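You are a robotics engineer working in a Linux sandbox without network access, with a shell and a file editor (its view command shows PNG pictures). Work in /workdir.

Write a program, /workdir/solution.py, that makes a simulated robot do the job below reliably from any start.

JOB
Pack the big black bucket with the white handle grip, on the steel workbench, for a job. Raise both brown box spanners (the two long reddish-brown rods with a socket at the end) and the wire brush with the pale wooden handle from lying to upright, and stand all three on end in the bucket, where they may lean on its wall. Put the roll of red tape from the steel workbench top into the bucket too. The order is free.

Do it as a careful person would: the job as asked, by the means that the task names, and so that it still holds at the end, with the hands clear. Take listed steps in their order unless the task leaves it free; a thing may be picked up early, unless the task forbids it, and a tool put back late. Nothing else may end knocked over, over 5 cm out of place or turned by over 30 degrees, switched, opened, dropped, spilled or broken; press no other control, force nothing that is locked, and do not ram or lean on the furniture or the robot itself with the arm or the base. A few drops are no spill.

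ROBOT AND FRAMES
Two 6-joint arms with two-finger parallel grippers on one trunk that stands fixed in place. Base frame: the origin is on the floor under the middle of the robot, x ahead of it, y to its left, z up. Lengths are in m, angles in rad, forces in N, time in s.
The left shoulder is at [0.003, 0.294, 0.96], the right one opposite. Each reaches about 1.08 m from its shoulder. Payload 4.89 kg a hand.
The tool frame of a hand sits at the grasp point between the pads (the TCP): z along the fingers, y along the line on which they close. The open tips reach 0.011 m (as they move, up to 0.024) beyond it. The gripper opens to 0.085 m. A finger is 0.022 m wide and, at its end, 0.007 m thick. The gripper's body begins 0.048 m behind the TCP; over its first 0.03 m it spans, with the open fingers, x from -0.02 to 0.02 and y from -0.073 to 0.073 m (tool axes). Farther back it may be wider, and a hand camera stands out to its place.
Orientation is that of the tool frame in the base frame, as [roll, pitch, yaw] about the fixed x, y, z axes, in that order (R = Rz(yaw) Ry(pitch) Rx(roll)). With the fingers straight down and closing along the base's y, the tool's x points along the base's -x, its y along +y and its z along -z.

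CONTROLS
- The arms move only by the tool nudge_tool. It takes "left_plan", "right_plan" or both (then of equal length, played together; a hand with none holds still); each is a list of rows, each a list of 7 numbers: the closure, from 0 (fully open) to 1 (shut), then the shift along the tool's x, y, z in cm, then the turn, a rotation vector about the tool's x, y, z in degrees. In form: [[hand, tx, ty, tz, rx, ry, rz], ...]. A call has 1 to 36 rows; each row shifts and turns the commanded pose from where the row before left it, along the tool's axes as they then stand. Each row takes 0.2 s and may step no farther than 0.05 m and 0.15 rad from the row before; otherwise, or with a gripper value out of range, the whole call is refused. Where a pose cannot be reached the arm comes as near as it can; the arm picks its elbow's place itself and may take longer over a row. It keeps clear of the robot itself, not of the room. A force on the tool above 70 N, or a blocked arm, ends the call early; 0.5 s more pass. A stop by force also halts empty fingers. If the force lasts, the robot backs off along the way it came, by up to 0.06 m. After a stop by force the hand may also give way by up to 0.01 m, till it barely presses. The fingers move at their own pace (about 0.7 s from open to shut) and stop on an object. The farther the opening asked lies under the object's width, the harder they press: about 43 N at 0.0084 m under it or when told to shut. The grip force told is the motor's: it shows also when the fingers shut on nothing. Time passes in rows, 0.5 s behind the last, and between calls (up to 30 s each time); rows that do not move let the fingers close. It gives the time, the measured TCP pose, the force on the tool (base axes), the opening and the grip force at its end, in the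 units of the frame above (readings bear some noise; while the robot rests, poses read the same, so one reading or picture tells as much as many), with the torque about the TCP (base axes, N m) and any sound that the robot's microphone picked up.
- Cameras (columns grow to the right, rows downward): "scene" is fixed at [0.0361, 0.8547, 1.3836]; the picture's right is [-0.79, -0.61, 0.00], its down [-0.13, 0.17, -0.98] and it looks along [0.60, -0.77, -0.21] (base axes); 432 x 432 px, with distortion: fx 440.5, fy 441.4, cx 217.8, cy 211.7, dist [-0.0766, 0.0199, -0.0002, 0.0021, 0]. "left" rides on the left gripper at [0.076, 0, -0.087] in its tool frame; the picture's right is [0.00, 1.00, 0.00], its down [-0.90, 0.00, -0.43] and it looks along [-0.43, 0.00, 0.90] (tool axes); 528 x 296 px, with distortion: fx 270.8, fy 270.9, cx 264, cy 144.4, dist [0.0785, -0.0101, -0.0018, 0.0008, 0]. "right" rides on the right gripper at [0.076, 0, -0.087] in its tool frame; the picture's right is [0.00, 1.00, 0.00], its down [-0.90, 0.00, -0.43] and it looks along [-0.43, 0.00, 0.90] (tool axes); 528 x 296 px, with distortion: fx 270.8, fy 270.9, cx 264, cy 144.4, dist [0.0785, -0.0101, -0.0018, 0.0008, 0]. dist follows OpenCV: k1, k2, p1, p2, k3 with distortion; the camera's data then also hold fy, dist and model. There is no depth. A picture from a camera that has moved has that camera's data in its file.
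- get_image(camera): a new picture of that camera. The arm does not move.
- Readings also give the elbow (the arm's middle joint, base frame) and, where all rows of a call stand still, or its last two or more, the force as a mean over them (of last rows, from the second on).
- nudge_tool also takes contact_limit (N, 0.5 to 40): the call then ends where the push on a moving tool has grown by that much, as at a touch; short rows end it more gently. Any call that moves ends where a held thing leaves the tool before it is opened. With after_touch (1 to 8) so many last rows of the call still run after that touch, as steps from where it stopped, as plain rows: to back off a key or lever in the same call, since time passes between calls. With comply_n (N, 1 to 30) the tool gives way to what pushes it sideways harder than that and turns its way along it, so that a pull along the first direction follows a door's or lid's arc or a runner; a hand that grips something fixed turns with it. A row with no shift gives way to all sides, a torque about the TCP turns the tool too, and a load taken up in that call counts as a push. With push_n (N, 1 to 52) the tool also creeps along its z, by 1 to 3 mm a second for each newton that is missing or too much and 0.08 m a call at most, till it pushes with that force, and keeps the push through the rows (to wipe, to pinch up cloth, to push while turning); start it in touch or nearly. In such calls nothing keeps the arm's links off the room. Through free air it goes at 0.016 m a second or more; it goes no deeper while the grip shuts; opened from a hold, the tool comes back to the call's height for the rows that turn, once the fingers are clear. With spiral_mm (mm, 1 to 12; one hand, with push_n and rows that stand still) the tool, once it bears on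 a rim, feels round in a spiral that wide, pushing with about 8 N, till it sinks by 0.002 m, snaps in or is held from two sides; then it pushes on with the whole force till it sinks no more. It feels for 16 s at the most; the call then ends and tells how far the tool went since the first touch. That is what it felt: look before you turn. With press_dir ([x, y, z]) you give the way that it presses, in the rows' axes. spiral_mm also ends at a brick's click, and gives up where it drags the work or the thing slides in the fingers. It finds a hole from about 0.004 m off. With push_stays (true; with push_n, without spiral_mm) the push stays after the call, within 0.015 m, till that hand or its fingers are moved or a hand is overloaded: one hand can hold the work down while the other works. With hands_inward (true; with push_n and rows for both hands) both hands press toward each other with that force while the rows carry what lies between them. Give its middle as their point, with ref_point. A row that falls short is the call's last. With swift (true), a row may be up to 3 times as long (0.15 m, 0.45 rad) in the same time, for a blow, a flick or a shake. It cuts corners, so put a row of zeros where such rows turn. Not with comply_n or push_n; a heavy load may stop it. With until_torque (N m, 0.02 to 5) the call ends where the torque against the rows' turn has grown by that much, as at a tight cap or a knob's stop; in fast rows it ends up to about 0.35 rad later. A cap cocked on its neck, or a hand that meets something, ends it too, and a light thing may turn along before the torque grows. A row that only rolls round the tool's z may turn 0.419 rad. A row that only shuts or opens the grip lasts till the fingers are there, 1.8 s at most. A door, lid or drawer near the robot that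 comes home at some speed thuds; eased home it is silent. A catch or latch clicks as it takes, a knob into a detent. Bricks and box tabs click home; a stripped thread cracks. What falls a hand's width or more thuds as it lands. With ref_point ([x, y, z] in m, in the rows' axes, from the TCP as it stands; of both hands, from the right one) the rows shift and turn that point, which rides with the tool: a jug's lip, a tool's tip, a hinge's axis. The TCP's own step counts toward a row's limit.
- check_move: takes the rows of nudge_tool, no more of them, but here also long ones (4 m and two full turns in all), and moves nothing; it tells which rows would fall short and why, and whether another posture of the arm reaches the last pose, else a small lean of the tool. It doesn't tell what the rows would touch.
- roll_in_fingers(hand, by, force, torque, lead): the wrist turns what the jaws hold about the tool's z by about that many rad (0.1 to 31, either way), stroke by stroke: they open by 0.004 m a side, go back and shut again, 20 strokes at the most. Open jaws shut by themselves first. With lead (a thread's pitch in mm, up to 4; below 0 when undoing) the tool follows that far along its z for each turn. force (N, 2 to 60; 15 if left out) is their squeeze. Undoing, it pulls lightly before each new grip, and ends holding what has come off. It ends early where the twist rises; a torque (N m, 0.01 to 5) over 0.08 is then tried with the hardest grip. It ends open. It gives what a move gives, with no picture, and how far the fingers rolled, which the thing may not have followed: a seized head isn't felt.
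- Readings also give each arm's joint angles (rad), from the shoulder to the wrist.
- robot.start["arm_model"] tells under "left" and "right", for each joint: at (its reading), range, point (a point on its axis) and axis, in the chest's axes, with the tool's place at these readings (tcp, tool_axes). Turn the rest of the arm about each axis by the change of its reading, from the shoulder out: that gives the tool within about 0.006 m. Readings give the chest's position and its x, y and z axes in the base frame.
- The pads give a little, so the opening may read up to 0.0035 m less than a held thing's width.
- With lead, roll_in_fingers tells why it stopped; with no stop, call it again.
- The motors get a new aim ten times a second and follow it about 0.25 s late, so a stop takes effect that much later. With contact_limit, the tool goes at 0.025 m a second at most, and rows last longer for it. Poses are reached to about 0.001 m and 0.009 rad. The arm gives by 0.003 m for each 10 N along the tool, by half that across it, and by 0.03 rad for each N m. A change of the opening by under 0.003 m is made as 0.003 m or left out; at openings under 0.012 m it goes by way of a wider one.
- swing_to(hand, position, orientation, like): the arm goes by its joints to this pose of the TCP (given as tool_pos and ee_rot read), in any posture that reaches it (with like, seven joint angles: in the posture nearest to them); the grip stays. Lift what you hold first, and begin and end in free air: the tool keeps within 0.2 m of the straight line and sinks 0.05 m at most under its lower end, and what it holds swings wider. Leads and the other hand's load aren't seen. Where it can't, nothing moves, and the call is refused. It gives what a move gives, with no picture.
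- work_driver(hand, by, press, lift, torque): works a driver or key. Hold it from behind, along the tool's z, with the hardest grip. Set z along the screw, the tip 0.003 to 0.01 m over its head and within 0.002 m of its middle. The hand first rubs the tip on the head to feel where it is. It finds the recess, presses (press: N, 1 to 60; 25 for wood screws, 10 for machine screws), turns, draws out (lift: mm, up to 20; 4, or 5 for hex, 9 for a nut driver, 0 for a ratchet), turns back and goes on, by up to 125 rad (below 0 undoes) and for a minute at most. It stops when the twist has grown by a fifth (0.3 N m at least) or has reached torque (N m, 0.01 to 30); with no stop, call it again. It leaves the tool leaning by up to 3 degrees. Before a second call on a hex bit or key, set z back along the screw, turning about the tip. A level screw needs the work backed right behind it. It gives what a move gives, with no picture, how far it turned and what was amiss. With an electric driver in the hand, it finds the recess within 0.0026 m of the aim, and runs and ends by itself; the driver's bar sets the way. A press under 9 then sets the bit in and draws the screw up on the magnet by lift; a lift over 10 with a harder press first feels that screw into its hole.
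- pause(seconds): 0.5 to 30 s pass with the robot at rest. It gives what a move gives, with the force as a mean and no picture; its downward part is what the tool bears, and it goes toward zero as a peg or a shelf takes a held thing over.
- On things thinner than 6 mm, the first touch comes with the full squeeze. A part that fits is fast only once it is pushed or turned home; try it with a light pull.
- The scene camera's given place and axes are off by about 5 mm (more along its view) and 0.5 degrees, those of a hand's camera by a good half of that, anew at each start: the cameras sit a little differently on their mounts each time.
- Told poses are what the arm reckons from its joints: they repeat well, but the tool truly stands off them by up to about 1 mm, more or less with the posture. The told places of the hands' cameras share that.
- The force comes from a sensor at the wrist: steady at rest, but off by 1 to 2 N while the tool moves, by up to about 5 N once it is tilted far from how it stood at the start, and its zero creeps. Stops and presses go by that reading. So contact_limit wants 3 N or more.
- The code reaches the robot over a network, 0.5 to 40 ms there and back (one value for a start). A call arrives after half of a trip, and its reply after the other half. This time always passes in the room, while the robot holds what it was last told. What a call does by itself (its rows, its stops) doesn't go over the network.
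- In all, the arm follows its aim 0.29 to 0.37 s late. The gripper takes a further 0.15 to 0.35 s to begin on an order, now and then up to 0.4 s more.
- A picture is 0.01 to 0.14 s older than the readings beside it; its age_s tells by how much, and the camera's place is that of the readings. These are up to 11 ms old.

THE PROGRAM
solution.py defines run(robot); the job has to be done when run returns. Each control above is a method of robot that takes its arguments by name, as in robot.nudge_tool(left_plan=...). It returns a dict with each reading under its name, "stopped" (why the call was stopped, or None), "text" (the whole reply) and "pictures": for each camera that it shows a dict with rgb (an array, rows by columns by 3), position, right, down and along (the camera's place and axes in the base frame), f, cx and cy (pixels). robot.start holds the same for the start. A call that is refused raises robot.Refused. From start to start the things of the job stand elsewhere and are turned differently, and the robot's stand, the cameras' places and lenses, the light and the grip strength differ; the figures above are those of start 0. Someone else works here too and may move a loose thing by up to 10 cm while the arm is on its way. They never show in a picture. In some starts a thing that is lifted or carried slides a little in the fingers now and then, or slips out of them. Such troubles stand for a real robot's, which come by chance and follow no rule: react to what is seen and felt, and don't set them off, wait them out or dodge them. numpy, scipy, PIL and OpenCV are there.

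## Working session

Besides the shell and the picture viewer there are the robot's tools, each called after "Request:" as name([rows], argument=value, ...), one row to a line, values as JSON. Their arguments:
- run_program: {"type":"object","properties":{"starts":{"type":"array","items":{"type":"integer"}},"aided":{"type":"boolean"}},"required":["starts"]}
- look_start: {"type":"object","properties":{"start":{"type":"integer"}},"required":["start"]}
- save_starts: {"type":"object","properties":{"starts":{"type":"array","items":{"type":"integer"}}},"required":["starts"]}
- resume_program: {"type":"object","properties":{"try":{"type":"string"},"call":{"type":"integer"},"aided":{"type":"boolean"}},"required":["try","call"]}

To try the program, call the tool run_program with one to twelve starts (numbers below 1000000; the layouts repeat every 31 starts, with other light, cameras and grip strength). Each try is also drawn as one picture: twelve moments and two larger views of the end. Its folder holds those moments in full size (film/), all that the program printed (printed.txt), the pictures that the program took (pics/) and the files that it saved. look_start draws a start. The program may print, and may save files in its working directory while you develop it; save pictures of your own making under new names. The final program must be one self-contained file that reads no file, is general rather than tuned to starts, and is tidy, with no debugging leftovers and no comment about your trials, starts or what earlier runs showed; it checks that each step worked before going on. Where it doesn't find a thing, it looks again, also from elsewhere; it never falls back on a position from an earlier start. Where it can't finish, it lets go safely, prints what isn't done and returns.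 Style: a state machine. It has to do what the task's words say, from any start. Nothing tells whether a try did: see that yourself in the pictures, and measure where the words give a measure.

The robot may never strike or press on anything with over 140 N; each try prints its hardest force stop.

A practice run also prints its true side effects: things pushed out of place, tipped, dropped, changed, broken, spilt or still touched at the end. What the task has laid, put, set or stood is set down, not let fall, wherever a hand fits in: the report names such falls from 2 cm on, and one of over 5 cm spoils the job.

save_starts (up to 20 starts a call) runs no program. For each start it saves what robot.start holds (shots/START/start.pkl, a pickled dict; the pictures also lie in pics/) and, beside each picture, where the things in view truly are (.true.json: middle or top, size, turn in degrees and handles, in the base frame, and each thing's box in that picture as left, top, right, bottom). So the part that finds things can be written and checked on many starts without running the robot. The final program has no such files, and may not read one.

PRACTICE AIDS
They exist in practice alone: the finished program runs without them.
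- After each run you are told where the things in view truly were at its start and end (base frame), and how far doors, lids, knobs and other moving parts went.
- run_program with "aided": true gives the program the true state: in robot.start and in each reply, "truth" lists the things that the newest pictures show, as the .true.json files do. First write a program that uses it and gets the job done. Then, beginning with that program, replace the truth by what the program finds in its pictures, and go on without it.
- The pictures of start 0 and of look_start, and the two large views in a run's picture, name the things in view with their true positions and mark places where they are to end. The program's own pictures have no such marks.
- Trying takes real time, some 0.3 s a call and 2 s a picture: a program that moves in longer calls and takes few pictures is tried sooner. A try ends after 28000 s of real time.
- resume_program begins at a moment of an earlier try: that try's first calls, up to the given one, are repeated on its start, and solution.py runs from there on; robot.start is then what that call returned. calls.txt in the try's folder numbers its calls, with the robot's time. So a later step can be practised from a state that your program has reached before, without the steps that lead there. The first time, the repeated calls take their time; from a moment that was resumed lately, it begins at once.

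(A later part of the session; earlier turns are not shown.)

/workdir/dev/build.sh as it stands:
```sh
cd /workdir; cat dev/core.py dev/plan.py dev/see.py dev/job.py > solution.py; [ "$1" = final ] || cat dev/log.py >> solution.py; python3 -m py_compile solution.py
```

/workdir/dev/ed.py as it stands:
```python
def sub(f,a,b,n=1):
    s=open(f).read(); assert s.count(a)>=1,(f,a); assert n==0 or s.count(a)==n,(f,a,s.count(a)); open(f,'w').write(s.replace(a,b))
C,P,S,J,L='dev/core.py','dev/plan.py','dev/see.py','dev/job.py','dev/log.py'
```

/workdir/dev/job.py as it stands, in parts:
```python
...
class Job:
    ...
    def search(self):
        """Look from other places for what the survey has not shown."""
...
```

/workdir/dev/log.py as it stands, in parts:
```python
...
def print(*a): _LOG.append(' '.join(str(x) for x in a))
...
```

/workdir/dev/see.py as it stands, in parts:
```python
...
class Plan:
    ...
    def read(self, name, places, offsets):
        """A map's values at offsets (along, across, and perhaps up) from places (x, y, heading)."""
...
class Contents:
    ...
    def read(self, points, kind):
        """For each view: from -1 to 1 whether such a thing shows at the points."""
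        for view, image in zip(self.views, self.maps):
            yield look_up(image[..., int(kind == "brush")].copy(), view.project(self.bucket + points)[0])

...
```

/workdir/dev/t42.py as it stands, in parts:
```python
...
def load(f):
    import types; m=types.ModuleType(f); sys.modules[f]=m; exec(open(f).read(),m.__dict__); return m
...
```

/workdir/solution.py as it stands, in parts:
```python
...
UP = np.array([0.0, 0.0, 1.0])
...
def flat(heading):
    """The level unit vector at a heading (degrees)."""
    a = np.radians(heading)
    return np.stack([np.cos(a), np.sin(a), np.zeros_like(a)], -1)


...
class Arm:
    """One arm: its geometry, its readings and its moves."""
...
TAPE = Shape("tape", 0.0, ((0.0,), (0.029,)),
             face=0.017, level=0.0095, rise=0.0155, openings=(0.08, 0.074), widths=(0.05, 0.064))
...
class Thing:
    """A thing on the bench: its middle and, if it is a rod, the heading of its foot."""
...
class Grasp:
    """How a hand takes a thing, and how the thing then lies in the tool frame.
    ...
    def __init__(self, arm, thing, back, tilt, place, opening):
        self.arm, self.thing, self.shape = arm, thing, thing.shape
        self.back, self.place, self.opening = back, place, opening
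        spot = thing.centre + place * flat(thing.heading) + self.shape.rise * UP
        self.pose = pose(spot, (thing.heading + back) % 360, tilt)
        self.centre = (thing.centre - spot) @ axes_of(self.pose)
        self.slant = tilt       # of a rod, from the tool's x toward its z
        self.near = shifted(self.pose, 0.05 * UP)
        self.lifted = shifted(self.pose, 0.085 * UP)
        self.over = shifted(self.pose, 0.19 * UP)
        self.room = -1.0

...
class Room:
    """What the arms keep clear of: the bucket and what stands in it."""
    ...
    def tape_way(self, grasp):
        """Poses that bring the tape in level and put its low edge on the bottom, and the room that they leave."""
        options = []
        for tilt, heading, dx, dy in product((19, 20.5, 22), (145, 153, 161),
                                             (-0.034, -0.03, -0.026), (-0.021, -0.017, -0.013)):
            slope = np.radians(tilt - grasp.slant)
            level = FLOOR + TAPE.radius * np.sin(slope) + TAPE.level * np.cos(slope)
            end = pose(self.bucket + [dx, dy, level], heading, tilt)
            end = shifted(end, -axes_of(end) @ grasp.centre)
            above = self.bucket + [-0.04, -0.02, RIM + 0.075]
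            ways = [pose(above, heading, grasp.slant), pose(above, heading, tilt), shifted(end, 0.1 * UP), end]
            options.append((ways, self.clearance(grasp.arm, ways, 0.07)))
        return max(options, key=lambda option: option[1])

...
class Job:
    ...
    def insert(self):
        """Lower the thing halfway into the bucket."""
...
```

Request:
run_program(starts=[128,225,226,227,228,229,230,231,232,233], aided=true)

```text
start 128: the program ran to its end; ended at 662 s after 263 calls; force stops 0; side effects: none; picture: runs/027_start128/film.png
truly, at the start (base frame, m): box spanner middle [0.713, -0.443, 0.865], turned -118.0 degrees; bucket middle [0.66, 0.41, 0.982], turned -90.0 degrees; box spanner middle [0.76, -0.035, 0.865], turned -90.0 degrees; wire brush middle [0.602, -0.002, 0.87], turned -101.0 degrees; insulating tape middle [0.691, 0.129, 0.859], turned 79.0 degrees; bucket handle middle [0.527, 0.41, 1.088], turned to 93.0 degrees (shut 93.0, open -93.0)
truly, at the end (base frame, m): box spanner middle [0.703, 0.334, 1.007], turned 119.0 degrees; bucket middle [0.66, 0.411, 0.982], turned -90.0 degrees; box spanner middle [0.663, 0.497, 1.006], turned 87.0 degrees; wire brush middle [0.745, 0.431, 0.983], turned -165.0 degrees; insulating tape middle [0.63, 0.388, 0.863], turned -18.0 degrees; bucket handle middle [0.527, 0.411, 1.088], turned to 93.0 degrees (shut 93.0, open -93.0); bench vice jaw middle [0.614, -0.63, 0.953], slid to 0.06 (shut 0.0, open 0.08); bench vice screw middle [0.474, -0.63, 0.874], turned to 3600.0 degrees (shut 0.0, open 4800.0)
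truly, parts that move: bucket handle turns from 93 (shut) to -93 (open) degrees: 93 at the start, 93 to 93 on the way, 93 at the end; bench vice jaw slides from 0 (shut) to 80 (open) mm: 60 at the start, 60 to 60 on the way, 60 at the end; bench vice screw turns from 0 (shut) to 4800 (open) degrees: 3600 at the start, 3600 to 3600 on the way, 3600 at the end; ball valve lever turns from 0 (shut) to 90 (open) degrees: 0 at the start, 0 to 0 on the way, 0 at the end; left workbench drawer slides from 0 (shut) to 360 (open) mm: 0 at the start, 0 to 0 on the way, 0 at the end; right workbench drawer slides from 0 (shut) to 360 (open) mm: 0 at the start, 0 to 0 on the way, 0 at the end; carton flap turns from -90 (shut) to 172 (open) degrees: 115.6 at the start, 20 to 115.6 on the way, 115.6 at the end; carton flap turns from -90 (shut) to 172 (open) degrees: 115.6 at the start, 115.6 to 115.6 on the way, 115.6 at the end
packed 4 setbacks 3 toppled 0

start 225: the program ran to its end; ended at 604 s after 248 calls; force stops 0; side effects: none; picture: runs/027_start225/film.png
truly, at the start (base frame, m): box spanner middle [0.814, -0.474, 0.865], turned -106.0 degrees; bucket middle [0.76, 0.31, 0.982], turned -90.0 degrees; box spanner middle [0.86, -0.135, 0.865], turned -90.0 degrees; wire brush middle [0.71, -0.189, 0.87], turned 97.0 degrees; insulating tape middle [0.718, 0.035, 0.859], turned 90.0 degrees; bucket handle middle [0.627, 0.31, 1.088], turned to 93.0 degrees (shut 93.0, open -93.0)
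truly, at the end (base frame, m): box spanner middle [0.808, 0.238, 1.007], turned 125.0 degrees; bucket middle [0.761, 0.311, 0.982], turned -89.0 degrees; box spanner middle [0.762, 0.397, 1.007], turned -89.0 degrees; wire brush middle [0.844, 0.335, 0.983], turned -165.0 degrees; insulating tape middle [0.738, 0.294, 0.863], turned 11.0 degrees; bucket handle middle [0.628, 0.309, 1.088], turned to 93.0 degrees (shut 93.0, open -93.0)
truly, parts that move: bucket handle turns from 93 (shut) to -93 (open) degrees: 93 at the start, 93 to 93 on the way, 93 at the end; bench vice jaw slides from 0 (shut) to 80 (open) mm: 60 at the start, 60 to 60 on the way, 60 at the end; ball valve lever turns from 0 (shut) to 90 (open) degrees: 0 at the start, 0 to 0 on the way, 0 at the end; carton flap turns from -90 (shut) to 172 (open) degrees: 115.6 at the start, 115.6 to 115.6 on the way, 115.6 at the end; bench vice screw turns from 0 (shut) to 4800 (open) degrees: 3600 at the start, 3600 to 3600 on the way, 3600 at the end; carton flap turns from -90 (shut) to 172 (open) degrees: 115.6 at the start, 115.6 to 115.6 on the way, 115.6 at the end; carton flap turns from -90 (shut) to 172 (open) degrees: 125.5 at the start, 125.5 to 125.5 on the way, 125.5 at the end
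packed 4 setbacks 3 toppled 0

start 226: the program ran to its end; ended at 501 s after 200 calls; force stops 0; side effects: none; picture: runs/027_start226/film.png
truly, at the start (base frame, m): box spanner middle [0.674, -0.378, 0.865], turned -119.0 degrees; bucket middle [0.66, 0.41, 0.982], turned -90.0 degrees; box spanner middle [0.755, -0.029, 0.865], turned -89.0 degrees; wire brush middle [0.599, 0.001, 0.87], turned 86.0 degrees; insulating tape middle [0.763, 0.192, 0.859], turned 63.0 degrees; bucket handle middle [0.527, 0.41, 1.088], turned to 93.0 degrees (shut 93.0, open -93.0)
truly, at the end (base frame, m): box spanner middle [0.706, 0.337, 1.007], turned 120.0 degrees; bucket middle [0.659, 0.411, 0.982], turned -90.0 degrees; box spanner middle [0.664, 0.498, 1.007], turned 91.0 degrees; wire brush middle [0.744, 0.433, 0.983], turned -165.0 degrees; insulating tape middle [0.638, 0.4, 0.863], turned 1.0 degrees; bucket handle middle [0.526, 0.411, 1.088], turned to 93.0 degrees (shut 93.0, open -93.0); bench vice jaw middle [0.614, -0.63, 0.953], slid to 0.06 (shut 0.0, open 0.08); bench vice screw middle [0.474, -0.63, 0.874], turned to 3600.0 degrees (shut 0.0, open 4800.0)
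truly, parts that move: bucket handle turns from 93 (shut) to -93 (open) degrees: 93 at the start, 93 to 93 on the way, 93 at the end; bench vice jaw slides from 0 (shut) to 80 (open) mm: 60 at the start, 60 to 60 on the way, 60 at the end; bench vice screw turns from 0 (shut) to 4800 (open) degrees: 3600 at the start, 3600 to 3600 on the way, 3600 at the end; ball valve lever turns from 0 (shut) to 90 (open) degrees: 0 at the start, 0 to 0 on the way, 0 at the end; carton flap turns from -90 (shut) to 172 (open) degrees: 125.5 at the start, 20 to 125.5 on the way, 115.6 at the end; carton flap turns from -90 (shut) to 172 (open) degrees: 115.6 at the start, 115.6 to 115.6 on the way, 115.6 at the end; carton flap turns from -90 (shut) to 172 (open) degrees: 125.5 at the start, 125.5 to 125.5 on the way, 125.5 at the end
packed 4 setbacks 1 toppled 0

start 227: the program ran to its end; ended at 506 s after 204 calls; force stops 0; side effects: none; picture: runs/027_start227/film.png
truly, at the start (base frame, m): box spanner middle [0.726, -0.417, 0.865], turned -122.0 degrees; bucket middle [0.71, 0.41, 0.982], turned -90.0 degrees; box spanner middle [0.81, -0.035, 0.865], turned -90.0 degrees; wire brush middle [0.69, -0.034, 0.87], turned -102.0 degrees; insulating tape middle [0.676, 0.221, 0.859], turned 74.0 degrees; bucket handle middle [0.577, 0.41, 1.088], turned to 93.0 degrees (shut 93.0, open -93.0)
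truly, at the end (base frame, m): box spanner middle [0.756, 0.338, 1.007], turned 120.0 degrees; bucket middle [0.71, 0.411, 0.982], turned -90.0 degrees; box spanner middle [0.712, 0.497, 1.006], turned -89.0 degrees; wire brush middle [0.795, 0.432, 0.983], turned -165.0 degrees; insulating tape middle [0.686, 0.396, 0.863], turned 88.0 degrees; bucket handle middle [0.577, 0.41, 1.088], turned to 93.0 degrees (shut 93.0, open -93.0)
truly, parts that move: bucket handle turns from 93 (shut) to -93 (open) degrees: 93 at the start, 93 to 93 on the way, 93 at the end; bench vice jaw slides from 0 (shut) to 80 (open) mm: 60 at the start, 60 to 60 on the way, 60 at the end; ball valve lever turns from 0 (shut) to 90 (open) degrees: 0 at the start, 0 to 0 on the way, 0 at the end; left workbench drawer slides from 0 (shut) to 360 (open) mm: 0 at the start, 0 to 0 on the way, 0 at the end; right workbench drawer slides from 0 (shut) to 360 (open) mm: 0 at the start, 0 to 0 on the way, 0 at the end; carton flap turns from -90 (shut) to 172 (open) degrees: 115.6 at the start, 20 to 115.6 on the way, 115.6 at the end; bench vice screw turns from 0 (shut) to 4800 (open) degrees: 3600 at the start, 3600 to 3600 on the way, 3600 at the end; carton flap turns from -90 (shut) to 172 (open) degrees: 115.6 at the start, 115.6 to 115.6 on the way, 115.6 at the end
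packed 4 setbacks 1 toppled 0

start 228: the program ran to its end; ended at 490 s after 195 calls; force stops 0; side effects: none; picture: runs/027_start228/film.png
truly, at the start (base frame, m): box spanner middle [0.71, -0.397, 0.865], turned -119.0 degrees; bucket middle [0.71, 0.41, 0.982], turned -90.0 degrees; box spanner middle [0.81, -0.035, 0.865], turned -90.0 degrees; wire brush middle [0.665, -0.094, 0.87], turned 96.0 degrees; insulating tape middle [0.635, 0.108, 0.859], turned 168.0 degrees; bucket handle middle [0.577, 0.41, 1.088], turned to 93.0 degrees (shut 93.0, open -93.0)
truly, at the end (base frame, m): box spanner middle [0.755, 0.339, 1.007], turned 124.0 degrees; bucket middle [0.71, 0.412, 0.982], turned -89.0 degrees; box spanner middle [0.709, 0.5, 1.007], turned -85.0 degrees; wire brush middle [0.801, 0.437, 0.984], turned -165.0 degrees; insulating tape middle [0.678, 0.391, 0.863], turned 138.0 degrees; bucket handle middle [0.578, 0.41, 1.088], turned to 93.0 degrees (shut 93.0, open -93.0)
truly, parts that move: bucket handle turns from 93 (shut) to -93 (open) degrees: 93 at the start, 93 to 93 on the way, 93 at the end; bench vice jaw slides from 0 (shut) to 80 (open) mm: 60 at the start, 60 to 60 on the way, 60 at the end; ball valve lever turns from 0 (shut) to 90 (open) degrees: 0 at the start, 0 to 0 on the way, 0 at the end; right workbench drawer slides from 0 (shut) to 360 (open) mm: 0 at the start, 0 to 0 on the way, 0 at the end; left workbench drawer slides from 0 (shut) to 360 (open) mm: 0 at the start, 0 to 0 on the way, 0 at the end; bench vice screw turns from 0 (shut) to 4800 (open) degrees: 3600 at the start, 3600 to 3600 on the way, 3600 at the end; carton flap turns from -90 (shut) to 172 (open) degrees: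 20 at the start, 20 to 115.6 on the way, 20 at the end; carton flap turns from -90 (shut) to 172 (open) degrees: 115.6 at the start, 115.6 to 115.6 on the way, 115.6 at the end
packed 4 setbacks 2 toppled 0

start 229: the program ran to its end; ended at 624 s after 249 calls; force stops 0; side effects: none; picture: runs/027_start229/film.png
truly, at the start (base frame, m): box spanner middle [0.86, -0.465, 0.865], turned -90.0 degrees; bucket middle [0.76, 0.31, 0.982], turned -90.0 degrees; box spanner middle [0.86, -0.135, 0.865], turned -90.0 degrees; wire brush middle [0.704, -0.247, 0.87], turned 71.0 degrees; insulating tape middle [0.692, -0.043, 0.859], turned -174.0 degrees; bucket handle middle [0.627, 0.31, 1.088], turned to 93.0 degrees (shut 93.0, open -93.0)
truly, at the end (base frame, m): box spanner middle [0.766, 0.398, 1.007], turned 84.0 degrees; bucket middle [0.76, 0.31, 0.982], turned -90.0 degrees; box spanner middle [0.807, 0.232, 1.008], turned -61.0 degrees; wire brush middle [0.847, 0.329, 0.983], turned -164.0 degrees; insulating tape middle [0.734, 0.293, 0.863], turned 119.0 degrees; bucket handle middle [0.628, 0.311, 1.088], turned to 93.0 degrees (shut 93.0, open -93.0)
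truly, parts that move: bucket handle turns from 93 (shut) to -93 (open) degrees: 93 at the start, 93 to 93 on the way, 93 at the end; bench vice jaw slides from 0 (shut) to 80 (open) mm: 60 at the start, 60 to 60 on the way, 60 at the end; ball valve lever turns from 0 (shut) to 90 (open) degrees: 0 at the start, 0 to 0 on the way, 0 at the end; left workbench drawer slides from 0 (shut) to 360 (open) mm: 0 at the start, 0 to 0 on the way, 0 at the end; carton flap turns from -90 (shut) to 172 (open) degrees: 115.6 at the start, 20 to 115.6 on the way, 20 at the end; carton flap turns from -90 (shut) to 172 (open) degrees: 115.6 at the start, 115.6 to 115.6 on the way, 115.6 at the end; carton flap turns from -90 (shut) to 172 (open) degrees: 125.5 at the start, 125.5 to 125.5 on the way, 125.5 at the end; bench vice screw turns from 0 (shut) to 4800 (open) degrees: 3600 at the start, 3600 to 3600 on the way, 3600 at the end
packed 4 setbacks 3 toppled 0

start 230: the program ran to its end; ended at 563 s after 233 calls; force stops 0; side effects: none; picture: runs/027_start230/film.png
truly, at the start (base frame, m): box spanner middle [0.76, -0.465, 0.865], turned -90.0 degrees; bucket middle [0.66, 0.31, 0.982], turned -90.0 degrees; box spanner middle [0.72, -0.107, 0.865], turned -82.0 degrees; wire brush middle [0.606, -0.111, 0.87], turned -97.0 degrees; insulating tape middle [0.604, 0.114, 0.859], turned -148.0 degrees; bucket handle middle [0.527, 0.31, 1.088], turned to 93.0 degrees (shut 93.0, open -93.0)
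truly, at the end (base frame, m): box spanner middle [0.665, 0.397, 1.007], turned -92.0 degrees; bucket middle [0.66, 0.31, 0.982], turned -90.0 degrees; box spanner middle [0.709, 0.235, 1.008], turned 118.0 degrees; wire brush middle [0.732, 0.328, 0.981], turned -166.0 degrees; insulating tape middle [0.642, 0.296, 0.863], turned -143.0 degrees; bucket handle middle [0.527, 0.31, 1.088], turned to 93.0 degrees (shut 93.0, open -93.0)
truly, parts that move: bucket handle turns from 93 (shut) to -93 (open) degrees: 93 at the start, 93 to 93 on the way, 93 at the end; bench vice jaw slides from 0 (shut) to 80 (open) mm: 60 at the start, 60 to 60 on the way, 60 at the end; ball valve lever turns from 0 (shut) to 90 (open) degrees: 0 at the start, 0 to 0 on the way, 0 at the end; carton flap turns from -90 (shut) to 172 (open) degrees: 115.6 at the start, 20 to 115.6 on the way, 20 at the end; carton flap turns from -90 (shut) to 172 (open) degrees: 115.6 at the start, 115.6 to 115.6 on the way, 115.6 at the end; carton flap turns from -90 (shut) to 172 (open) degrees: 125.5 at the start, 125.5 to 125.5 on the way, 125.5 at the end; bench vice screw turns from 0 (shut) to 4800 (open) degrees: 3600 at the start, 3600 to 3600 on the way, 3600 at the end
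packed 4 setbacks 3 toppled 0

start 231: the program ran to its end; ended at 516 s after 207 calls; force stops 0; side effects: none; picture: runs/027_start231/film.png
truly, at the start (base frame, m): box spanner middle [0.761, -0.506, 0.865], turned -118.0 degrees; bucket middle [0.71, 0.36, 0.982], turned -90.0 degrees; box spanner middle [0.81, -0.085, 0.865], turned -90.0 degrees; wire brush middle [0.691, -0.125, 0.87], turned -109.0 degrees; insulating tape middle [0.809, 0.161, 0.859], turned -150.0 degrees; bucket handle middle [0.577, 0.36, 1.088], turned to 93.0 degrees (shut 93.0, open -93.0)
truly, at the end (base frame, m): box spanner middle [0.758, 0.288, 1.007], turned 122.0 degrees; bucket middle [0.71, 0.36, 0.982], turned -90.0 degrees; box spanner middle [0.711, 0.447, 1.006], turned -86.0 degrees; wire brush middle [0.796, 0.362, 0.984], turned -171.0 degrees; insulating tape middle [0.677, 0.347, 0.863], turned 153.0 degrees; bucket handle middle [0.577, 0.361, 1.088], turned to 93.0 degrees (shut 93.0, open -93.0)
truly, parts that move: bucket handle turns from 93 (shut) to -93 (open) degrees: 93 at the start, 93 to 93 on the way, 93 at the end; bench vice jaw slides from 0 (shut) to 80 (open) mm: 60 at the start, 60 to 60 on the way, 60 at the end; ball valve lever turns from 0 (shut) to 90 (open) degrees: 0 at the start, 0 to 0 on the way, 0 at the end; carton flap turns from -90 (shut) to 172 (open) degrees: 115.6 at the start, 20 to 115.6 on the way, 20 at the end; carton flap turns from -90 (shut) to 172 (open) degrees: 115.6 at the start, 115.6 to 115.6 on the way, 115.6 at the end; carton flap turns from -90 (shut) to 172 (open) degrees: 125.5 at the start, 125.5 to 125.5 on the way, 125.5 at the end
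packed 4 setbacks 3 toppled 0

start 232: the program ran to its end; ended at 478 s after 188 calls; force stops 0; side effects: none; picture: runs/027_start232/film.png
truly, at the start (base frame, m): box spanner middle [0.772, -0.511, 0.865], turned -119.0 degrees; bucket middle [0.71, 0.36, 0.982], turned -90.0 degrees; box spanner middle [0.81, -0.085, 0.865], turned -90.0 degrees; wire brush middle [0.688, -0.12, 0.87], turned -99.0 degrees; insulating tape middle [0.677, 0.084, 0.859], turned -161.0 degrees; bucket handle middle [0.577, 0.36, 1.088], turned to 93.0 degrees (shut 93.0, open -93.0)
truly, at the end (base frame, m): box spanner middle [0.752, 0.284, 1.007], turned 119.0 degrees; bucket middle [0.71, 0.36, 0.982], turned -90.0 degrees; box spanner middle [0.709, 0.445, 1.006], turned -90.0 degrees; wire brush middle [0.798, 0.381, 0.984], turned -165.0 degrees; insulating tape middle [0.676, 0.341, 0.863], turned 176.0 degrees; bucket handle middle [0.577, 0.361, 1.088], turned to 93.0 degrees (shut 93.0, open -93.0)
truly, parts that move: bucket handle turns from 93 (shut) to -93 (open) degrees: 93 at the start, 93 to 93 on the way, 93 at the end; bench vice jaw slides from 0 (shut) to 80 (open) mm: 60 at the start, 60 to 60 on the way, 60 at the end; ball valve lever turns from 0 (shut) to 90 (open) degrees: 0 at the start, 0 to 0 on the way, 0 at the end; carton flap turns from -90 (shut) to 172 (open) degrees: 115.6 at the start, 20 to 115.6 on the way, 20 at the end; bench vice screw turns from 0 (shut) to 4800 (open) degrees: 3600 at the start, 3600 to 3600 on the way, 3600 at the end; carton flap turns from -90 (shut) to 172 (open) degrees: 115.6 at the start, 115.6 to 115.6 on the way, 115.6 at the end; carton flap turns from -90 (shut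) to 172 (open) degrees: 125.5 at the start, 125.5 to 125.5 on the way, 125.5 at the end
packed 4 setbacks 0 toppled 0

start 233: the program ran to its end; ended at 549 s after 222 calls; force stops 0; side effects: none; picture: runs/027_start233/film.png
truly, at the start (base frame, m): box spanner middle [0.756, -0.401, 0.865], turned -89.0 degrees; bucket middle [0.71, 0.36, 0.982], turned -90.0 degrees; box spanner middle [0.765, -0.029, 0.865], turned -84.0 degrees; wire brush middle [0.684, -0.083, 0.87], turned 99.0 degrees; insulating tape middle [0.692, 0.104, 0.859], turned 0.0 degrees; bucket handle middle [0.577, 0.36, 1.088], turned to 93.0 degrees (shut 93.0, open -93.0)
truly, at the end (base frame, m): box spanner middle [0.755, 0.286, 1.007], turned 122.0 degrees; bucket middle [0.709, 0.36, 0.982], turned -90.0 degrees; box spanner middle [0.709, 0.449, 1.007], turned -87.0 degrees; wire brush middle [0.775, 0.375, 0.986], turned -165.0 degrees; insulating tape middle [0.67, 0.349, 0.863], turned -21.0 degrees; bucket handle middle [0.576, 0.361, 1.088], turned to 93.0 degrees (shut 93.0, open -93.0)
truly, parts that move: bucket handle turns from 93 (shut) to -93 (open) degrees: 93 at the start, 93 to 93 on the way, 93 at the end; bench vice jaw slides from 0 (shut) to 80 (open) mm: 60 at the start, 60 to 60 on the way, 60 at the end; ball valve lever turns from 0 (shut) to 90 (open) degrees: 0 at the start, 0 to 0 on the way, 0 at the end; right workbench drawer slides from 0 (shut) to 360 (open) mm: 0 at the start, 0 to 0 on the way, 0 at the end; carton flap turns from -90 (shut) to 172 (open) degrees: 115.6 at the start, 20 to 115.6 on the way, 20 at the end; bench vice screw turns from 0 (shut) to 4800 (open) degrees: 3600 at the start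, 3600 to 3600 on the way, 3600 at the end; carton flap turns from -90 (shut) to 172 (open) degrees: 115.6 at the start, 115.6 to 115.6 on the way, 115.6 at the end; carton flap turns from -90 (shut) to 172 (open) degrees: 125.5 at the start, 125.5 to 125.5 on the way, 125.5 at the end
packed 4 setbacks 2 toppled 0
```

```bash
cd /workdir; grep -h draw_in runs/027_*/log.txt | awk '{print $5, $7}' | sort -n | awk '{printf "%s:%s ", $1,$2} END{print ""}'; python3 dev/t27.py 027 | cut -c1-170 | head -60; python3 dev/t43.py brush 027 | tail -12
```

```text
0.002:0.000 0.021:0.060 0.023:0.060 0.026:0.000 0.027:0.000 0.028:0.000 0.028:0.015 0.030:0.015 0.031:0.000 0.032:0.000 0.032:0.043 0.034:0.000 0.034:0.041 0.035:0.040 0.037:0.053 0.038:0.000 0.039:0.051 0.043:0.032 0.044:0.000 0.047:0.043 0.048:0.000 0.048:0.042 0.050:0.000 0.051:0.000 0.051:0.039 0.060:0.030 0.062:0.028 0.063:0.027 0.063:0.027 0.067:0.023 0.071:0.000 0.071:0.019 0.077:0.013 0.081:0.000 0.085:0.000 0.087:0.000 0.090:0.000 0.096:0.000 0.097:0.000 0.098:0.000 0.099:0.000 0.102:0.000 0.102:0.000 0.109:0.000 0.110:0.000 0.111:0.000 0.112:0.000 0.113:0.000 0.115:0.000 0.117:0.000 0.118:0.000 0.119:0.000 0.121:0.000 0.124:0.000 0.126:0.000 0.127:0.000 0.128:0.000 0.128:0.000 0.129:0.000 0.130:0.000 0.131:0.000 0.131:0.000 0.134:0.000 0.136:0.000 0.137:0.000 0.137:0.000 0.140:0.000 0.141:0.000 0.143:0.000 0.143:0.000 0.145:0.000 0.147:0.000 0.148:0.000 0.154:0.000 0.155:0.000 0.158:0.000 0.158:0.000 0.159:0.000 0.161:0.000 0.162:0.000 0.189:0.000 0.191:0.000 0.195:0.000 0.196:0.000 0.196:0.000 0.197:0.000 0.199:0.000 0.200:0.000 0.201:0.000 0.204:0.000 0.204:0.000 0.204:0.000 
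start128 (a t86) (a t73) (b t73)  brush259:inspect:13 | ['carry:slip', 'carry:slip', 'carry:slip'] []
start225 (a t74) (a t83) (b t72)  brush244:inspect:11 | ['carry:slip', 'relay:slip', 'relay:slip'] []
start226 (a t74) (a t73) (b t72)  brush196:inspect:10 | ['grip:the tape is not in the fingers'] []
start227 (a t74) (a t73) (b t72)  brush200:inspect:11 | ['grip:the tape is not in the fingers'] []
start228 B33:inspect:2 (a t74) (a t73) (b t75)  brush191:inspect:14 | ['relay:the spanner is not in the fingers', 'grip:the spanner at (0.74, -0.32) is no longer'] []
start229 (a t75) (a t107) (b t72)  brush245:inspect:12 | ['relay:slip', 'carry:slip', 'carry:no free way for the left hand'] []
start230 (a t76) (a t104) (b t90) | ['relay:slip', 'relay:slip', 'relay:slip'] []
start231 (a t74) (a t73) (b t91) | ['relay:slip', 'relay:slip'] []
start232 (a t74) (a t73) (b t75)  brush184:inspect:14 | [] []
start233 (a t75) (a t74) (b t77)  brush218:inspect:23 | ['relay:slip', 'relay:slip'] []
027_start128      sits 2,2,2,2   tool -32. dz -1035 | mid tilt 73 yaw -165.0 | end tilt 67 r 0.088 z 0.983
027_start225      sits 2,-0,0,4  tool -32. dz -1035 | mid tilt 72 yaw -166.0 | end tilt 67 r 0.088 z 0.983
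027_start226      sits 2,-2,-0,2 tool -32. dz -1035 | mid tilt 72 yaw -165.0 | end tilt 68 r 0.087 z 0.983
027_start227      sits -0,-0,0,2 tool -32. dz -1035 | mid tilt 72 yaw -165.0 | end tilt 68 r 0.088 z 0.983
027_start228      sits 2,-0,2,4  tool -35. dz -1037 | mid tilt 75 yaw -166.0 | end tilt 70 r 0.095 z 0.984
027_start229      sits 6,10,10,8 tool -22.5 dz -1035 | mid tilt 72 yaw -164.0 | end tilt 68 r 0.089 z 0.983
027_start232      sits 0,2,2,4   tool -32. dz -1035 | mid tilt 75 yaw -163.0 | end tilt 69 r 0.090 z 0.984
027_start233      sits 0,0,2,6   tool -35. dz -1037 | mid tilt 77 yaw -165.0 | end tilt 87 r 0.067 z 0.986
```

```bash
cd /workdir && for s in 226 227; do echo "--- $s"; grep -n -B16 -A12 "not in the fingers" runs/027_start$s/log.txt | cut -c1-170; done; echo "--- 229"; grep -n -B14 -A8 "no free way" runs/027_start229/log.txt | cut -c1-170
```

```text
--- 226
8-[2 2s] == inspect
9-[6 12s] find_bucket [0.6629 0.4111] 0.67
10-[9 22s] find_bucket [0.6622 0.4064] 0.63
11-[9 22s] == survey
12-[16 34s] look_for ['tape (0.773 0.195) 0 s0.60']
13-[16 34s] look_for ['spanner (0.680 -0.379) 61 s0.82', 'spanner (0.765 -0.029) 90 s0.65']
14-[16 34s] look_for ['brush (0.605 -0.000) 86 s0.88']
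15-[16 34s] == choose
16-[16 34s] plan right tape (0.773 0.195) 0 s0.60 [  0.773   0.195   0.875 225.    -28.   ] place 0.0 open 0.08 room 0.055 fingers 0.031 -> tape (0.682 -0.021) 0 s0.60
17-[16 34s] == approach
18-[19 42s] find_again over tape (0.769 0.202) 0 s0.64 [-4.  6.]
19-[19 42s] look_for ['tape (0.769 0.202) 0 s0.64']
20-[19 42s] == grip
21-[21 49s] find_again close tape (0.770 0.204) 0 s0.60 [0. 2.]
22-   !! call 23 stopped in row 1 (right hand): the held thing left the tool; [0.7696, 0.2048, 0.8764] [0.0, -0.4, 0.1]
23-[23 54s] open_to width 0.0000 at [  0.77    0.204   0.874 224.853 -28.304]
24:Setback: the tape is not in the fingers
25-[23 54s] == recover
26-[26 59s] == survey
27-      T 28 tape [0.737, 0.17, 0.859] yaw 58.0 tilt 0 [0.85, 0.869]
28-[32 66s] look_for ['tape (0.747 0.174) 0 s0.56']
29-[32 66s] look_for ['spanner (0.680 -0.378) 61 s0.81', 'spanner (0.764 -0.030) 90 s0.61']
30-[32 66s] look_for ['brush (0.605 0.000) 86 s0.87']
31-[32 66s] == search
32-[43 85s] look_for []
33-[43 85s] look_for ['spanner (0.681 -0.378) 61 s0.79']
34-[43 85s] look_for ['brush (0.603 -0.001) 87 s0.61']
35-[43 85s] look_for []
36-[43 85s] look_for ['spanner (0.681 -0.378) 61 s0.80', 'spanner (0.763 -0.029) 90 s0.50']
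--- 227
7-[2 2s] find_bucket [0.71   0.4105] 0.56
8-[2 2s] == inspect
9-[6 13s] find_bucket [0.7139 0.4109] 0.64
10-[9 23s] find_bucket [0.7125 0.4097] 0.58
11-[9 23s] == survey
12-[16 34s] look_for ['tape (0.678 0.220) 0 s0.67']
13-[16 34s] look_for ['spanner (0.723 -0.418) 58 s0.77', 'spanner (0.809 -0.037) 90 s0.68']
14-[16 34s] look_for ['brush (0.689 -0.034) 257 s0.82']
15-[16 34s] == choose
16-[16 34s] plan right tape (0.678 0.220) 0 s0.67 [  0.678   0.22    0.875 270.    -28.   ] place 0.0 open 0.08 room 0.043 fingers 0.032 -> tape (0.710 -0.230) 0 s0.67
17-[16 34s] == approach
18-[19 42s] find_again over tape (0.678 0.224) 0 s0.71 [0. 4.]
19-[19 42s] look_for ['tape (0.678 0.224) 0 s0.70']
20-[19 42s] == grip
21-[21 49s] find_again close tape (0.679 0.226) 0 s0.63 [1. 2.]
22-[23 54s] open_to width 0.0000 at [  0.68    0.226   0.875 269.659 -27.903]
23:Setback: the tape is not in the fingers
24-[23 54s] == recover
25-[26 60s] == survey
26-      T 28 tape [0.685, 0.152, 0.859] yaw 74.0 tilt 0 [0.85, 0.869]
27-[32 67s] look_for ['tape (0.687 0.150) 0 s0.70']
28-[32 67s] look_for ['spanner (0.724 -0.419) 58 s0.77', 'spanner (0.809 -0.038) 90 s0.69']
29-[32 67s] look_for ['brush (0.689 -0.034) 257 s0.82']
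30-[32 67s] == choose
31-[32 67s] plan right tape (0.687 0.150) 0 s0.70 [  0.687   0.15    0.875 240.    -15.   ] place 0.0 open 0.08 room 0.066 fingers 0.020 -> tape (0.710 -0.230) 0 s0.70
32-[32 67s] == approach
33-[35 74s] find_again over tape (0.687 0.151) 0 s0.79 [0. 1.]
34-[35 74s] look_for ['tape (0.687 0.151) 0 s0.79']
35-[35 74s] == grip
--- 229
137-[145 354s] look_for ['brush (0.702 -0.256) 72 s0.86']
138-[145 354s] == choose
139-[145 354s] plan left spanner (0.774 0.027) 55 s0.78 [ 0.76   0.006  0.879 55.2   40.   ] place -0.025 open 0.044 room 0.060 fingers 0.077 -> None
140-[145 354s] == approach
141-[149 366s] find_again over spanner (0.780 0.041) 56 s0.82 [ 5. 15.]
142-[149 366s] look_for ['spanner (0.779 0.041) 56 s0.82']
143-[149 366s] == grip
144-[151 373s] find_again close spanner (0.780 0.041) 56 s0.86 [0. 0.]
145-[153 378s] open_to width 0.0184 at [ 0.765  0.02   0.879 55.502 39.821]
146-[153 378s] draw_in edge 0.031 shift 0.000
147-[153 378s] == carry
148-      T 155 spanner [0.776, -0.005, 1.055] yaw -124.0 tilt 178 [1.039, 1.07]
149-[155 380s] sit_in_hand 1 fit 0.91 [ 2. -0. -2.]
150-[155 380s] way_in [  0.763   0.379   1.036 270.    -36.   ] room 0.021
151:Setback: no free way for the left hand
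152-[155 380s] == recover
153-[158 384s] sit_in_hand 2 fit 0.87 [ 1. -0. -2.]
154-   .. touch 160 stopped in row 10 (left hand): the force on the tool changed [0.7655, 0.0205, 0.8794] [0.9, -1.4, -1.4]
155-[162 394s] == inspect
156-[165 399s] find_bucket [0.764  0.3077] 0.68
157-[168 409s] find_bucket [0.7621 0.3065] 0.64
158-[168 409s] tape [-0.027, -0.018, 0.871] 0.97
159-[168 409s] rod spanner [[0.019, -0.036, 0.86], [0.074, -0.121, 1.146]] 0.92
```

```bash
cd /workdir && for s in 230 231; do echo "--- $s"; tail -42 runs/027_start$s/log.txt | grep -v "rod spanner\|find_bucket\| tape " | cut -c1-150; done
```

```text
--- 230
[189 446s] == recover
[192 450s] == survey
      T 194 brush [0.639, -0.088, 0.864] yaw -93.0 tilt 83 [0.847, 0.882]
[198 458s] look_for ['brush SIDE (0.644 -0.089) 266 s0.90']
[198 458s] == choose
[198 458s] plan right brush SIDE (0.644 -0.089) 266 s0.90 [  0.646  -0.061   0.879 266.2    20.   ] place -0.028 open 0.044 room 0.084 fingers 0.069 -
[198 458s] == approach
[201 466s] find_again over brush SIDE (0.648 -0.088) 266 s0.84 [4. 1.]
[201 466s] look_for ['brush SIDE (0.648 -0.088) 266 s0.83']
[201 466s] == grip
[203 473s] find_again close brush SIDE (0.647 -0.088) 267 s0.82 [-0.  0.]
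[205 477s] open_to width 0.0139 at [  0.648  -0.059   0.88  266.329  19.652]
[205 477s] draw_in edge 0.085 shift 0.000
[205 477s] == relay
   .. touch 209 stopped in row 10 (right hand): the force on the tool change [0.655, -0.3335, 0.8788] [0.6, -0.9, 1.0]
      T 212 brush [0.645, -0.364, 0.864] yaw -88.0 tilt 83 [0.847, 0.882]
[212 490s] find_again over brush SIDE (0.654 -0.369) 271 s0.87 [-0. -7.]
[212 490s] == approach
[216 501s] find_again over brush SIDE (0.653 -0.365) 271 s0.90 [-1.  4.]
[216 501s] look_for ['brush SIDE (0.653 -0.365) 271 s0.89']
[216 501s] == grip
[218 507s] find_again close brush SIDE (0.653 -0.365) 271 s0.88 [0. 0.]
[220 512s] open_to width 0.0139 at [  0.652  -0.314   0.878 271.386  40.107]
[220 512s] draw_in edge 0.096 shift 0.000
[220 512s] == carry
[221 515s] way_in [  0.728   0.325   1.036 195.    -32.   ] room 0.027
[222 520s] == insert
[222 520s] way_in [  0.728   0.325   1.036 195.    -32.   ] room 0.027
[223 529s] == touch_down
[223 529s] way_in [  0.728   0.325   1.036 194.895 -32.   ] room 0.027
   .. touch 224 stopped in row 18 (left hand): the force on the tool changed [0.7278, 0.3255, 1.0349] [-0.8, -2.1, -0.1]
[224 536s] == release
[226 540s] == inspect
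      T 229 brush [0.732, 0.328, 0.981] yaw -166.0 tilt 90 [0.851, 1.111]
[232 557s] rod brush [[0.033, 0.004, 0.859], [0.123, 0.018, 1.103]] 1.00
[232 557s] == finish
--- 231
[172 423s] open_to width 0.0141 at [  0.698  -0.084   0.879 249.004  20.283]
[172 423s] draw_in edge 0.028 shift 0.000
[172 423s] == relay
   !! call 174 stopped in row 6 (right hand): the held thing left the tool; [0.7121, -0.252, 0.9644] [0.5, -0.4, 1.0]
   ~~ call 174 ['heard: thud']
Setback: stopped in row 6 (right hand): the held thing left the tool; the commanded pose is now the measured one
[174 426s] == recover
[177 430s] == survey
      T 179 brush [0.796, -0.263, 0.864] yaw -98.0 tilt 83 [0.847, 0.882]
[183 438s] look_for ['brush (0.768 -0.259) 262 s0.73']
[183 438s] == choose
[183 438s] plan left brush (0.768 -0.259) 262 s0.73 [  0.775  -0.21    0.891 262.4    40.   ] place -0.05 open 0.05 room 0.019 fingers 0.006 -> None
[183 438s] == approach
[187 450s] find_again over brush (0.788 -0.250) 262 s0.52 [19.  9.]
[187 450s] look_for ['brush SIDE (0.788 -0.258) 263 s0.86']
[187 450s] == choose
[187 450s] plan left brush SIDE (0.788 -0.258) 263 s0.86 [  0.794  -0.208   0.879 263.2    40.   ] place -0.05 open 0.044 room 0.013 fingers 0.015 -> 
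[187 450s] == approach
[190 453s] find_again over brush SIDE (0.788 -0.259) 263 s0.85 [ 0. -1.]
[190 453s] look_for ['brush SIDE (0.789 -0.259) 263 s0.85']
[190 453s] == grip
[192 460s] find_again close brush SIDE (0.789 -0.259) 263 s0.77 [ 0. -0.]
[194 465s] open_to width 0.0141 at [  0.795  -0.209   0.878 263.155  39.992]
[194 465s] draw_in edge 0.161 shift 0.000
[194 465s] == carry
[195 467s] way_in [  0.783   0.361   1.038 180.    -35.   ] room 0.020
[196 472s] == insert
[196 472s] way_in [  0.783   0.361   1.038 180.    -35.   ] room 0.020
[197 481s] == touch_down
[197 481s] way_in [  0.783   0.36    1.038 179.664 -35.   ] room 0.020
   .. touch 198 stopped in row 16 (left hand): the force on the tool changed [0.7816, 0.3609, 1.0457] [1.6, -0.8, -0.5]
[198 488s] == release
[200 492s] == inspect
      T 203 brush [0.796, 0.362, 0.984] yaw -171.0 tilt 91 [0.851, 1.116]
[206 509s] rod brush [[0.057, 0.006, 0.859], [0.122, 0.027, 1.111]] 0.96
[206 509s] == finish
```

```bash
cd /workdir && cat > dev/t47.py <<'EOF'
import re,glob,sys,numpy as np
from collections import defaultdict
rows=defaultdict(list)
for d in sorted(glob.glob('runs/0[12]*_start*')):
    if int(d[5:8])<16: continue
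    try: L=open(d+'/log.txt').read().split('\n')
    except: continue
    truth=None; est=None
    for i,l in enumerate(L):
        m=re.match(r'\s+T \d+ tape \[([-\d.]+), ([-\d.]+), ([-\d.]+)\]',l)
        if m: truth=np.array([float(x) for x in m.groups()])
        m=re.search(r'find_again close (\w+)( EDGE)?',l)
        if m: kind=m.group(1)+(m.group(2) or '')
        m=re.search(r'open_to width ([\d.]+) at \[(.*)\]',l)
        if m and kind=='tape' and truth is not None and truth[2]<0.861:
            p=np.array([float(x) for x in m.group(2).split()]); h=np.radians(p[3]); s=np.array([np.cos(h),np.sin(h)])
            e=truth[:2]-p[:2]
            rows[int(round(p[4]/7)*7)].append((round(1000*e@s),round(1000*e@[-s[1],s[0]]),float(m.group(1)),d[5:]))
for t in sorted(rows):
    a=np.array([r[:3] for r in rows[t]]); ok=a[:,2]>0.05
    g=a[np.abs(a[:,0])<20]
    print(t,len(a),'along %.1f sd %.1f across %.1f sd %.1f'%(g[:,0].mean(),g[:,0].std(),g[:,1].mean(),g[:,1].std()),'width',np.round(np.percentile(a[ok,2],[0,50,100]),4),'fails',[r for r in rows[t] if r[2]<=0.05])
print([(r[0],r[2]) for r in rows[-28]])
EOF
python3 dev/t47.py
```

```text
-28 30 along 2.6 sd 4.0 across -0.7 sd 2.4 width [0.0576 0.0614 0.0621] fails [(13, 4, 0.0, '027_start226'), (5, -4, 0.0, '027_start227')]
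-14 98 along 2.2 sd 4.3 across -0.7 sd 4.3 width [0.0575 0.0605 0.0626] fails [(-19, 0, 0.0, '016_start18'), (5, 4, 0.0, '017_start102')]
0 22 along -0.0 sd 2.1 across -0.1 sd 1.9 width [0.0576 0.0608 0.0623] fails []
14 2 along -1.0 sd 0.0 across 1.0 sd 0.0 width [0.058  0.0592 0.0605] fails []
42 2 along -1.0 sd 0.0 across 0.0 sd 0.0 width [0.0583 0.0583 0.0583] fails []
[(3, 0.0581), (3, 0.0599), (-2, 0.0619), (4, 0.0621), (0, 0.0616), (-2, 0.0612), (1, 0.0616), (5, 0.059), (-3, 0.0605), (-4, 0.0595), (4, 0.058), (5, 0.062), (4, 0.0619), (4, 0.0592), (6, 0.058), (5, 0.062), (1, 0.0583), (4, 0.062), (-3, 0.0576), (1, 0.0588), (3, 0.0612), (11, 0.0581), (5, 0.0619), (4, 0.0619), (3, 0.062), (6, 0.0621), (13, 0.0), (5, 0.0), (-2, 0.0621), (-5, 0.0615)]
```

```bash
cd /workdir && python3 - <<'EOF'
exec(open('dev/ed.py').read())
sub(P,'''        spot = thing.centre + place * flat(thing.heading) + self.shape.rise * UP
''','''        spot = thing.centre + place * flat(thing.heading) + self.shape.rise * UP
        if self.shape is TAPE:      # the pads meet it below the TCP
            spot -= 0.011 * np.sin(np.radians(tilt)) * flat(thing.heading + back)
''')
sub(P,'''(-0.034, -0.03, -0.026), (-0.021, -0.017, -0.013)):''','''(-0.032, -0.028, -0.024), (-0.022, -0.018, -0.014)):''')
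EOF
sh dev/build.sh; grep -h "way_in" runs/027_*/log.txt | grep " 2[012]\.\| 19\." | head -3; cat > dev/t48.py <<'EOF'
import pickle,numpy as np,sys
sys.path.insert(0,'.')
import solution as s
import glob
st=pickle.load(open(sorted(glob.glob('shots/*/start.pkl'))[0],'rb'))
class R: start=st
arm=s.Arm(R,'left')
for b in ([.66,.41],[.76,.31],[.71,.36],[.76,.41],[.66,.31]):
    room=s.Room(np.array([*b,0.])); g=s.Grasp(arm,s.Thing(s.TAPE,[b[0],b[1]-.4]),180,-14,0,.08)
    w,r=room.tape_way(g); sys.stdout.write('%s %s %.4f %s\n'%(b,np.round(w[-1]-[*b,0,0,0],4),r,np.round(g.centre,4)))
EOF
python3 dev/t48.py; grep -n "T .* tape\|Setback\|plan .* tape\|NONE" runs/021_start119/log.txt | cut -c1-200 | head -14
```

```text
[39 87s] way_in [  0.644   0.385   0.891 161.     20.5  ] room 0.005
[40 92s] way_in [  0.644   0.385   0.891 161.     20.5  ] room 0.005
[41 94s] way_in [  0.644   0.385   0.891 161.     20.5  ] room 0.005
[0.66, 0.41] [ -0.0221  -0.021    0.8925 153.      20.5   ] 0.0055 [0.0012 0.     0.0157]
[0.76, 0.31] [ -0.0189  -0.0216   0.8922 145.      19.    ] 0.0057 [0.0012 0.     0.0157]
[0.71, 0.36] [ -0.0221  -0.021    0.8925 153.      20.5   ] 0.0059 [0.0012 0.     0.0157]
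[0.76, 0.41] [ -0.0221  -0.021    0.8925 153.      20.5   ] 0.0056 [0.0012 0.     0.0157]
[0.66, 0.31] [ -0.0189  -0.0216   0.8922 145.      19.    ] 0.0058 [0.0012 0.     0.0157]
6:      T 2 tape [0.621, 0.201, 0.859] yaw 133.0 tilt 0 [0.85, 0.869]
16:[16 33s] plan right tape (0.621 0.200) 0 s0.65 [  0.621   0.2     0.875 300.    -28.   ] place 0.0 open 0.08 room 0.049 fingers 0.020 -> tape (0.662 0.041) 0 s0.65
21:      T 21 tape [0.664, 0.239, 0.859] yaw 130.0 tilt 0 [0.85, 0.869]
23:Setback: the tape at (0.62, 0.20) is no longer there
26:      T 25 tape [0.675, 0.248, 0.859] yaw 130.0 tilt 0 [0.85, 0.869]
31:[29 59s] plan right tape EDGE (0.668 0.236) 77 s0.63 [  0.668   0.236   0.885 256.8   -28.   ] place 0.0 open 0.08 room 0.024 fingers 0.009 -> tape (0.662 0.041) 0 s0.65
38:Setback: the tape is not in the fingers
40:Setback: the right hand fell short of its goal
43:      T 43 tape [0.69, 0.265, 0.859] yaw 130.0 tilt 0 [0.85, 0.869]
48:[47 92s] plan NONE for tape EDGE (0.680 0.251) 56 s0.64
90:[92 202s] plan right tape EDGE (0.683 0.254) 89 s0.64 [  0.683   0.254   0.885 268.8   -28.   ] place 0.0 open 0.074 room 0.012 fingers 0.003 -> None
97:Setback: the tape is not in the fingers
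99:Setback: the right hand fell short of its goal
104:      T 106 tape [0.685, 0.28, 0.859] yaw 125.0 tilt 0 [0.85, 0.869]
```

```bash
cd /workdir; sh dev/build.sh final; awk 'length>120' solution.py; python3 dev/t42.py 2>&1 | tail -3 | cut -c1-300; cp solution.py dev/v2/final_v8.py
```

```text
020_start110 33 33 0.5
unused []
unused attrs set()
```

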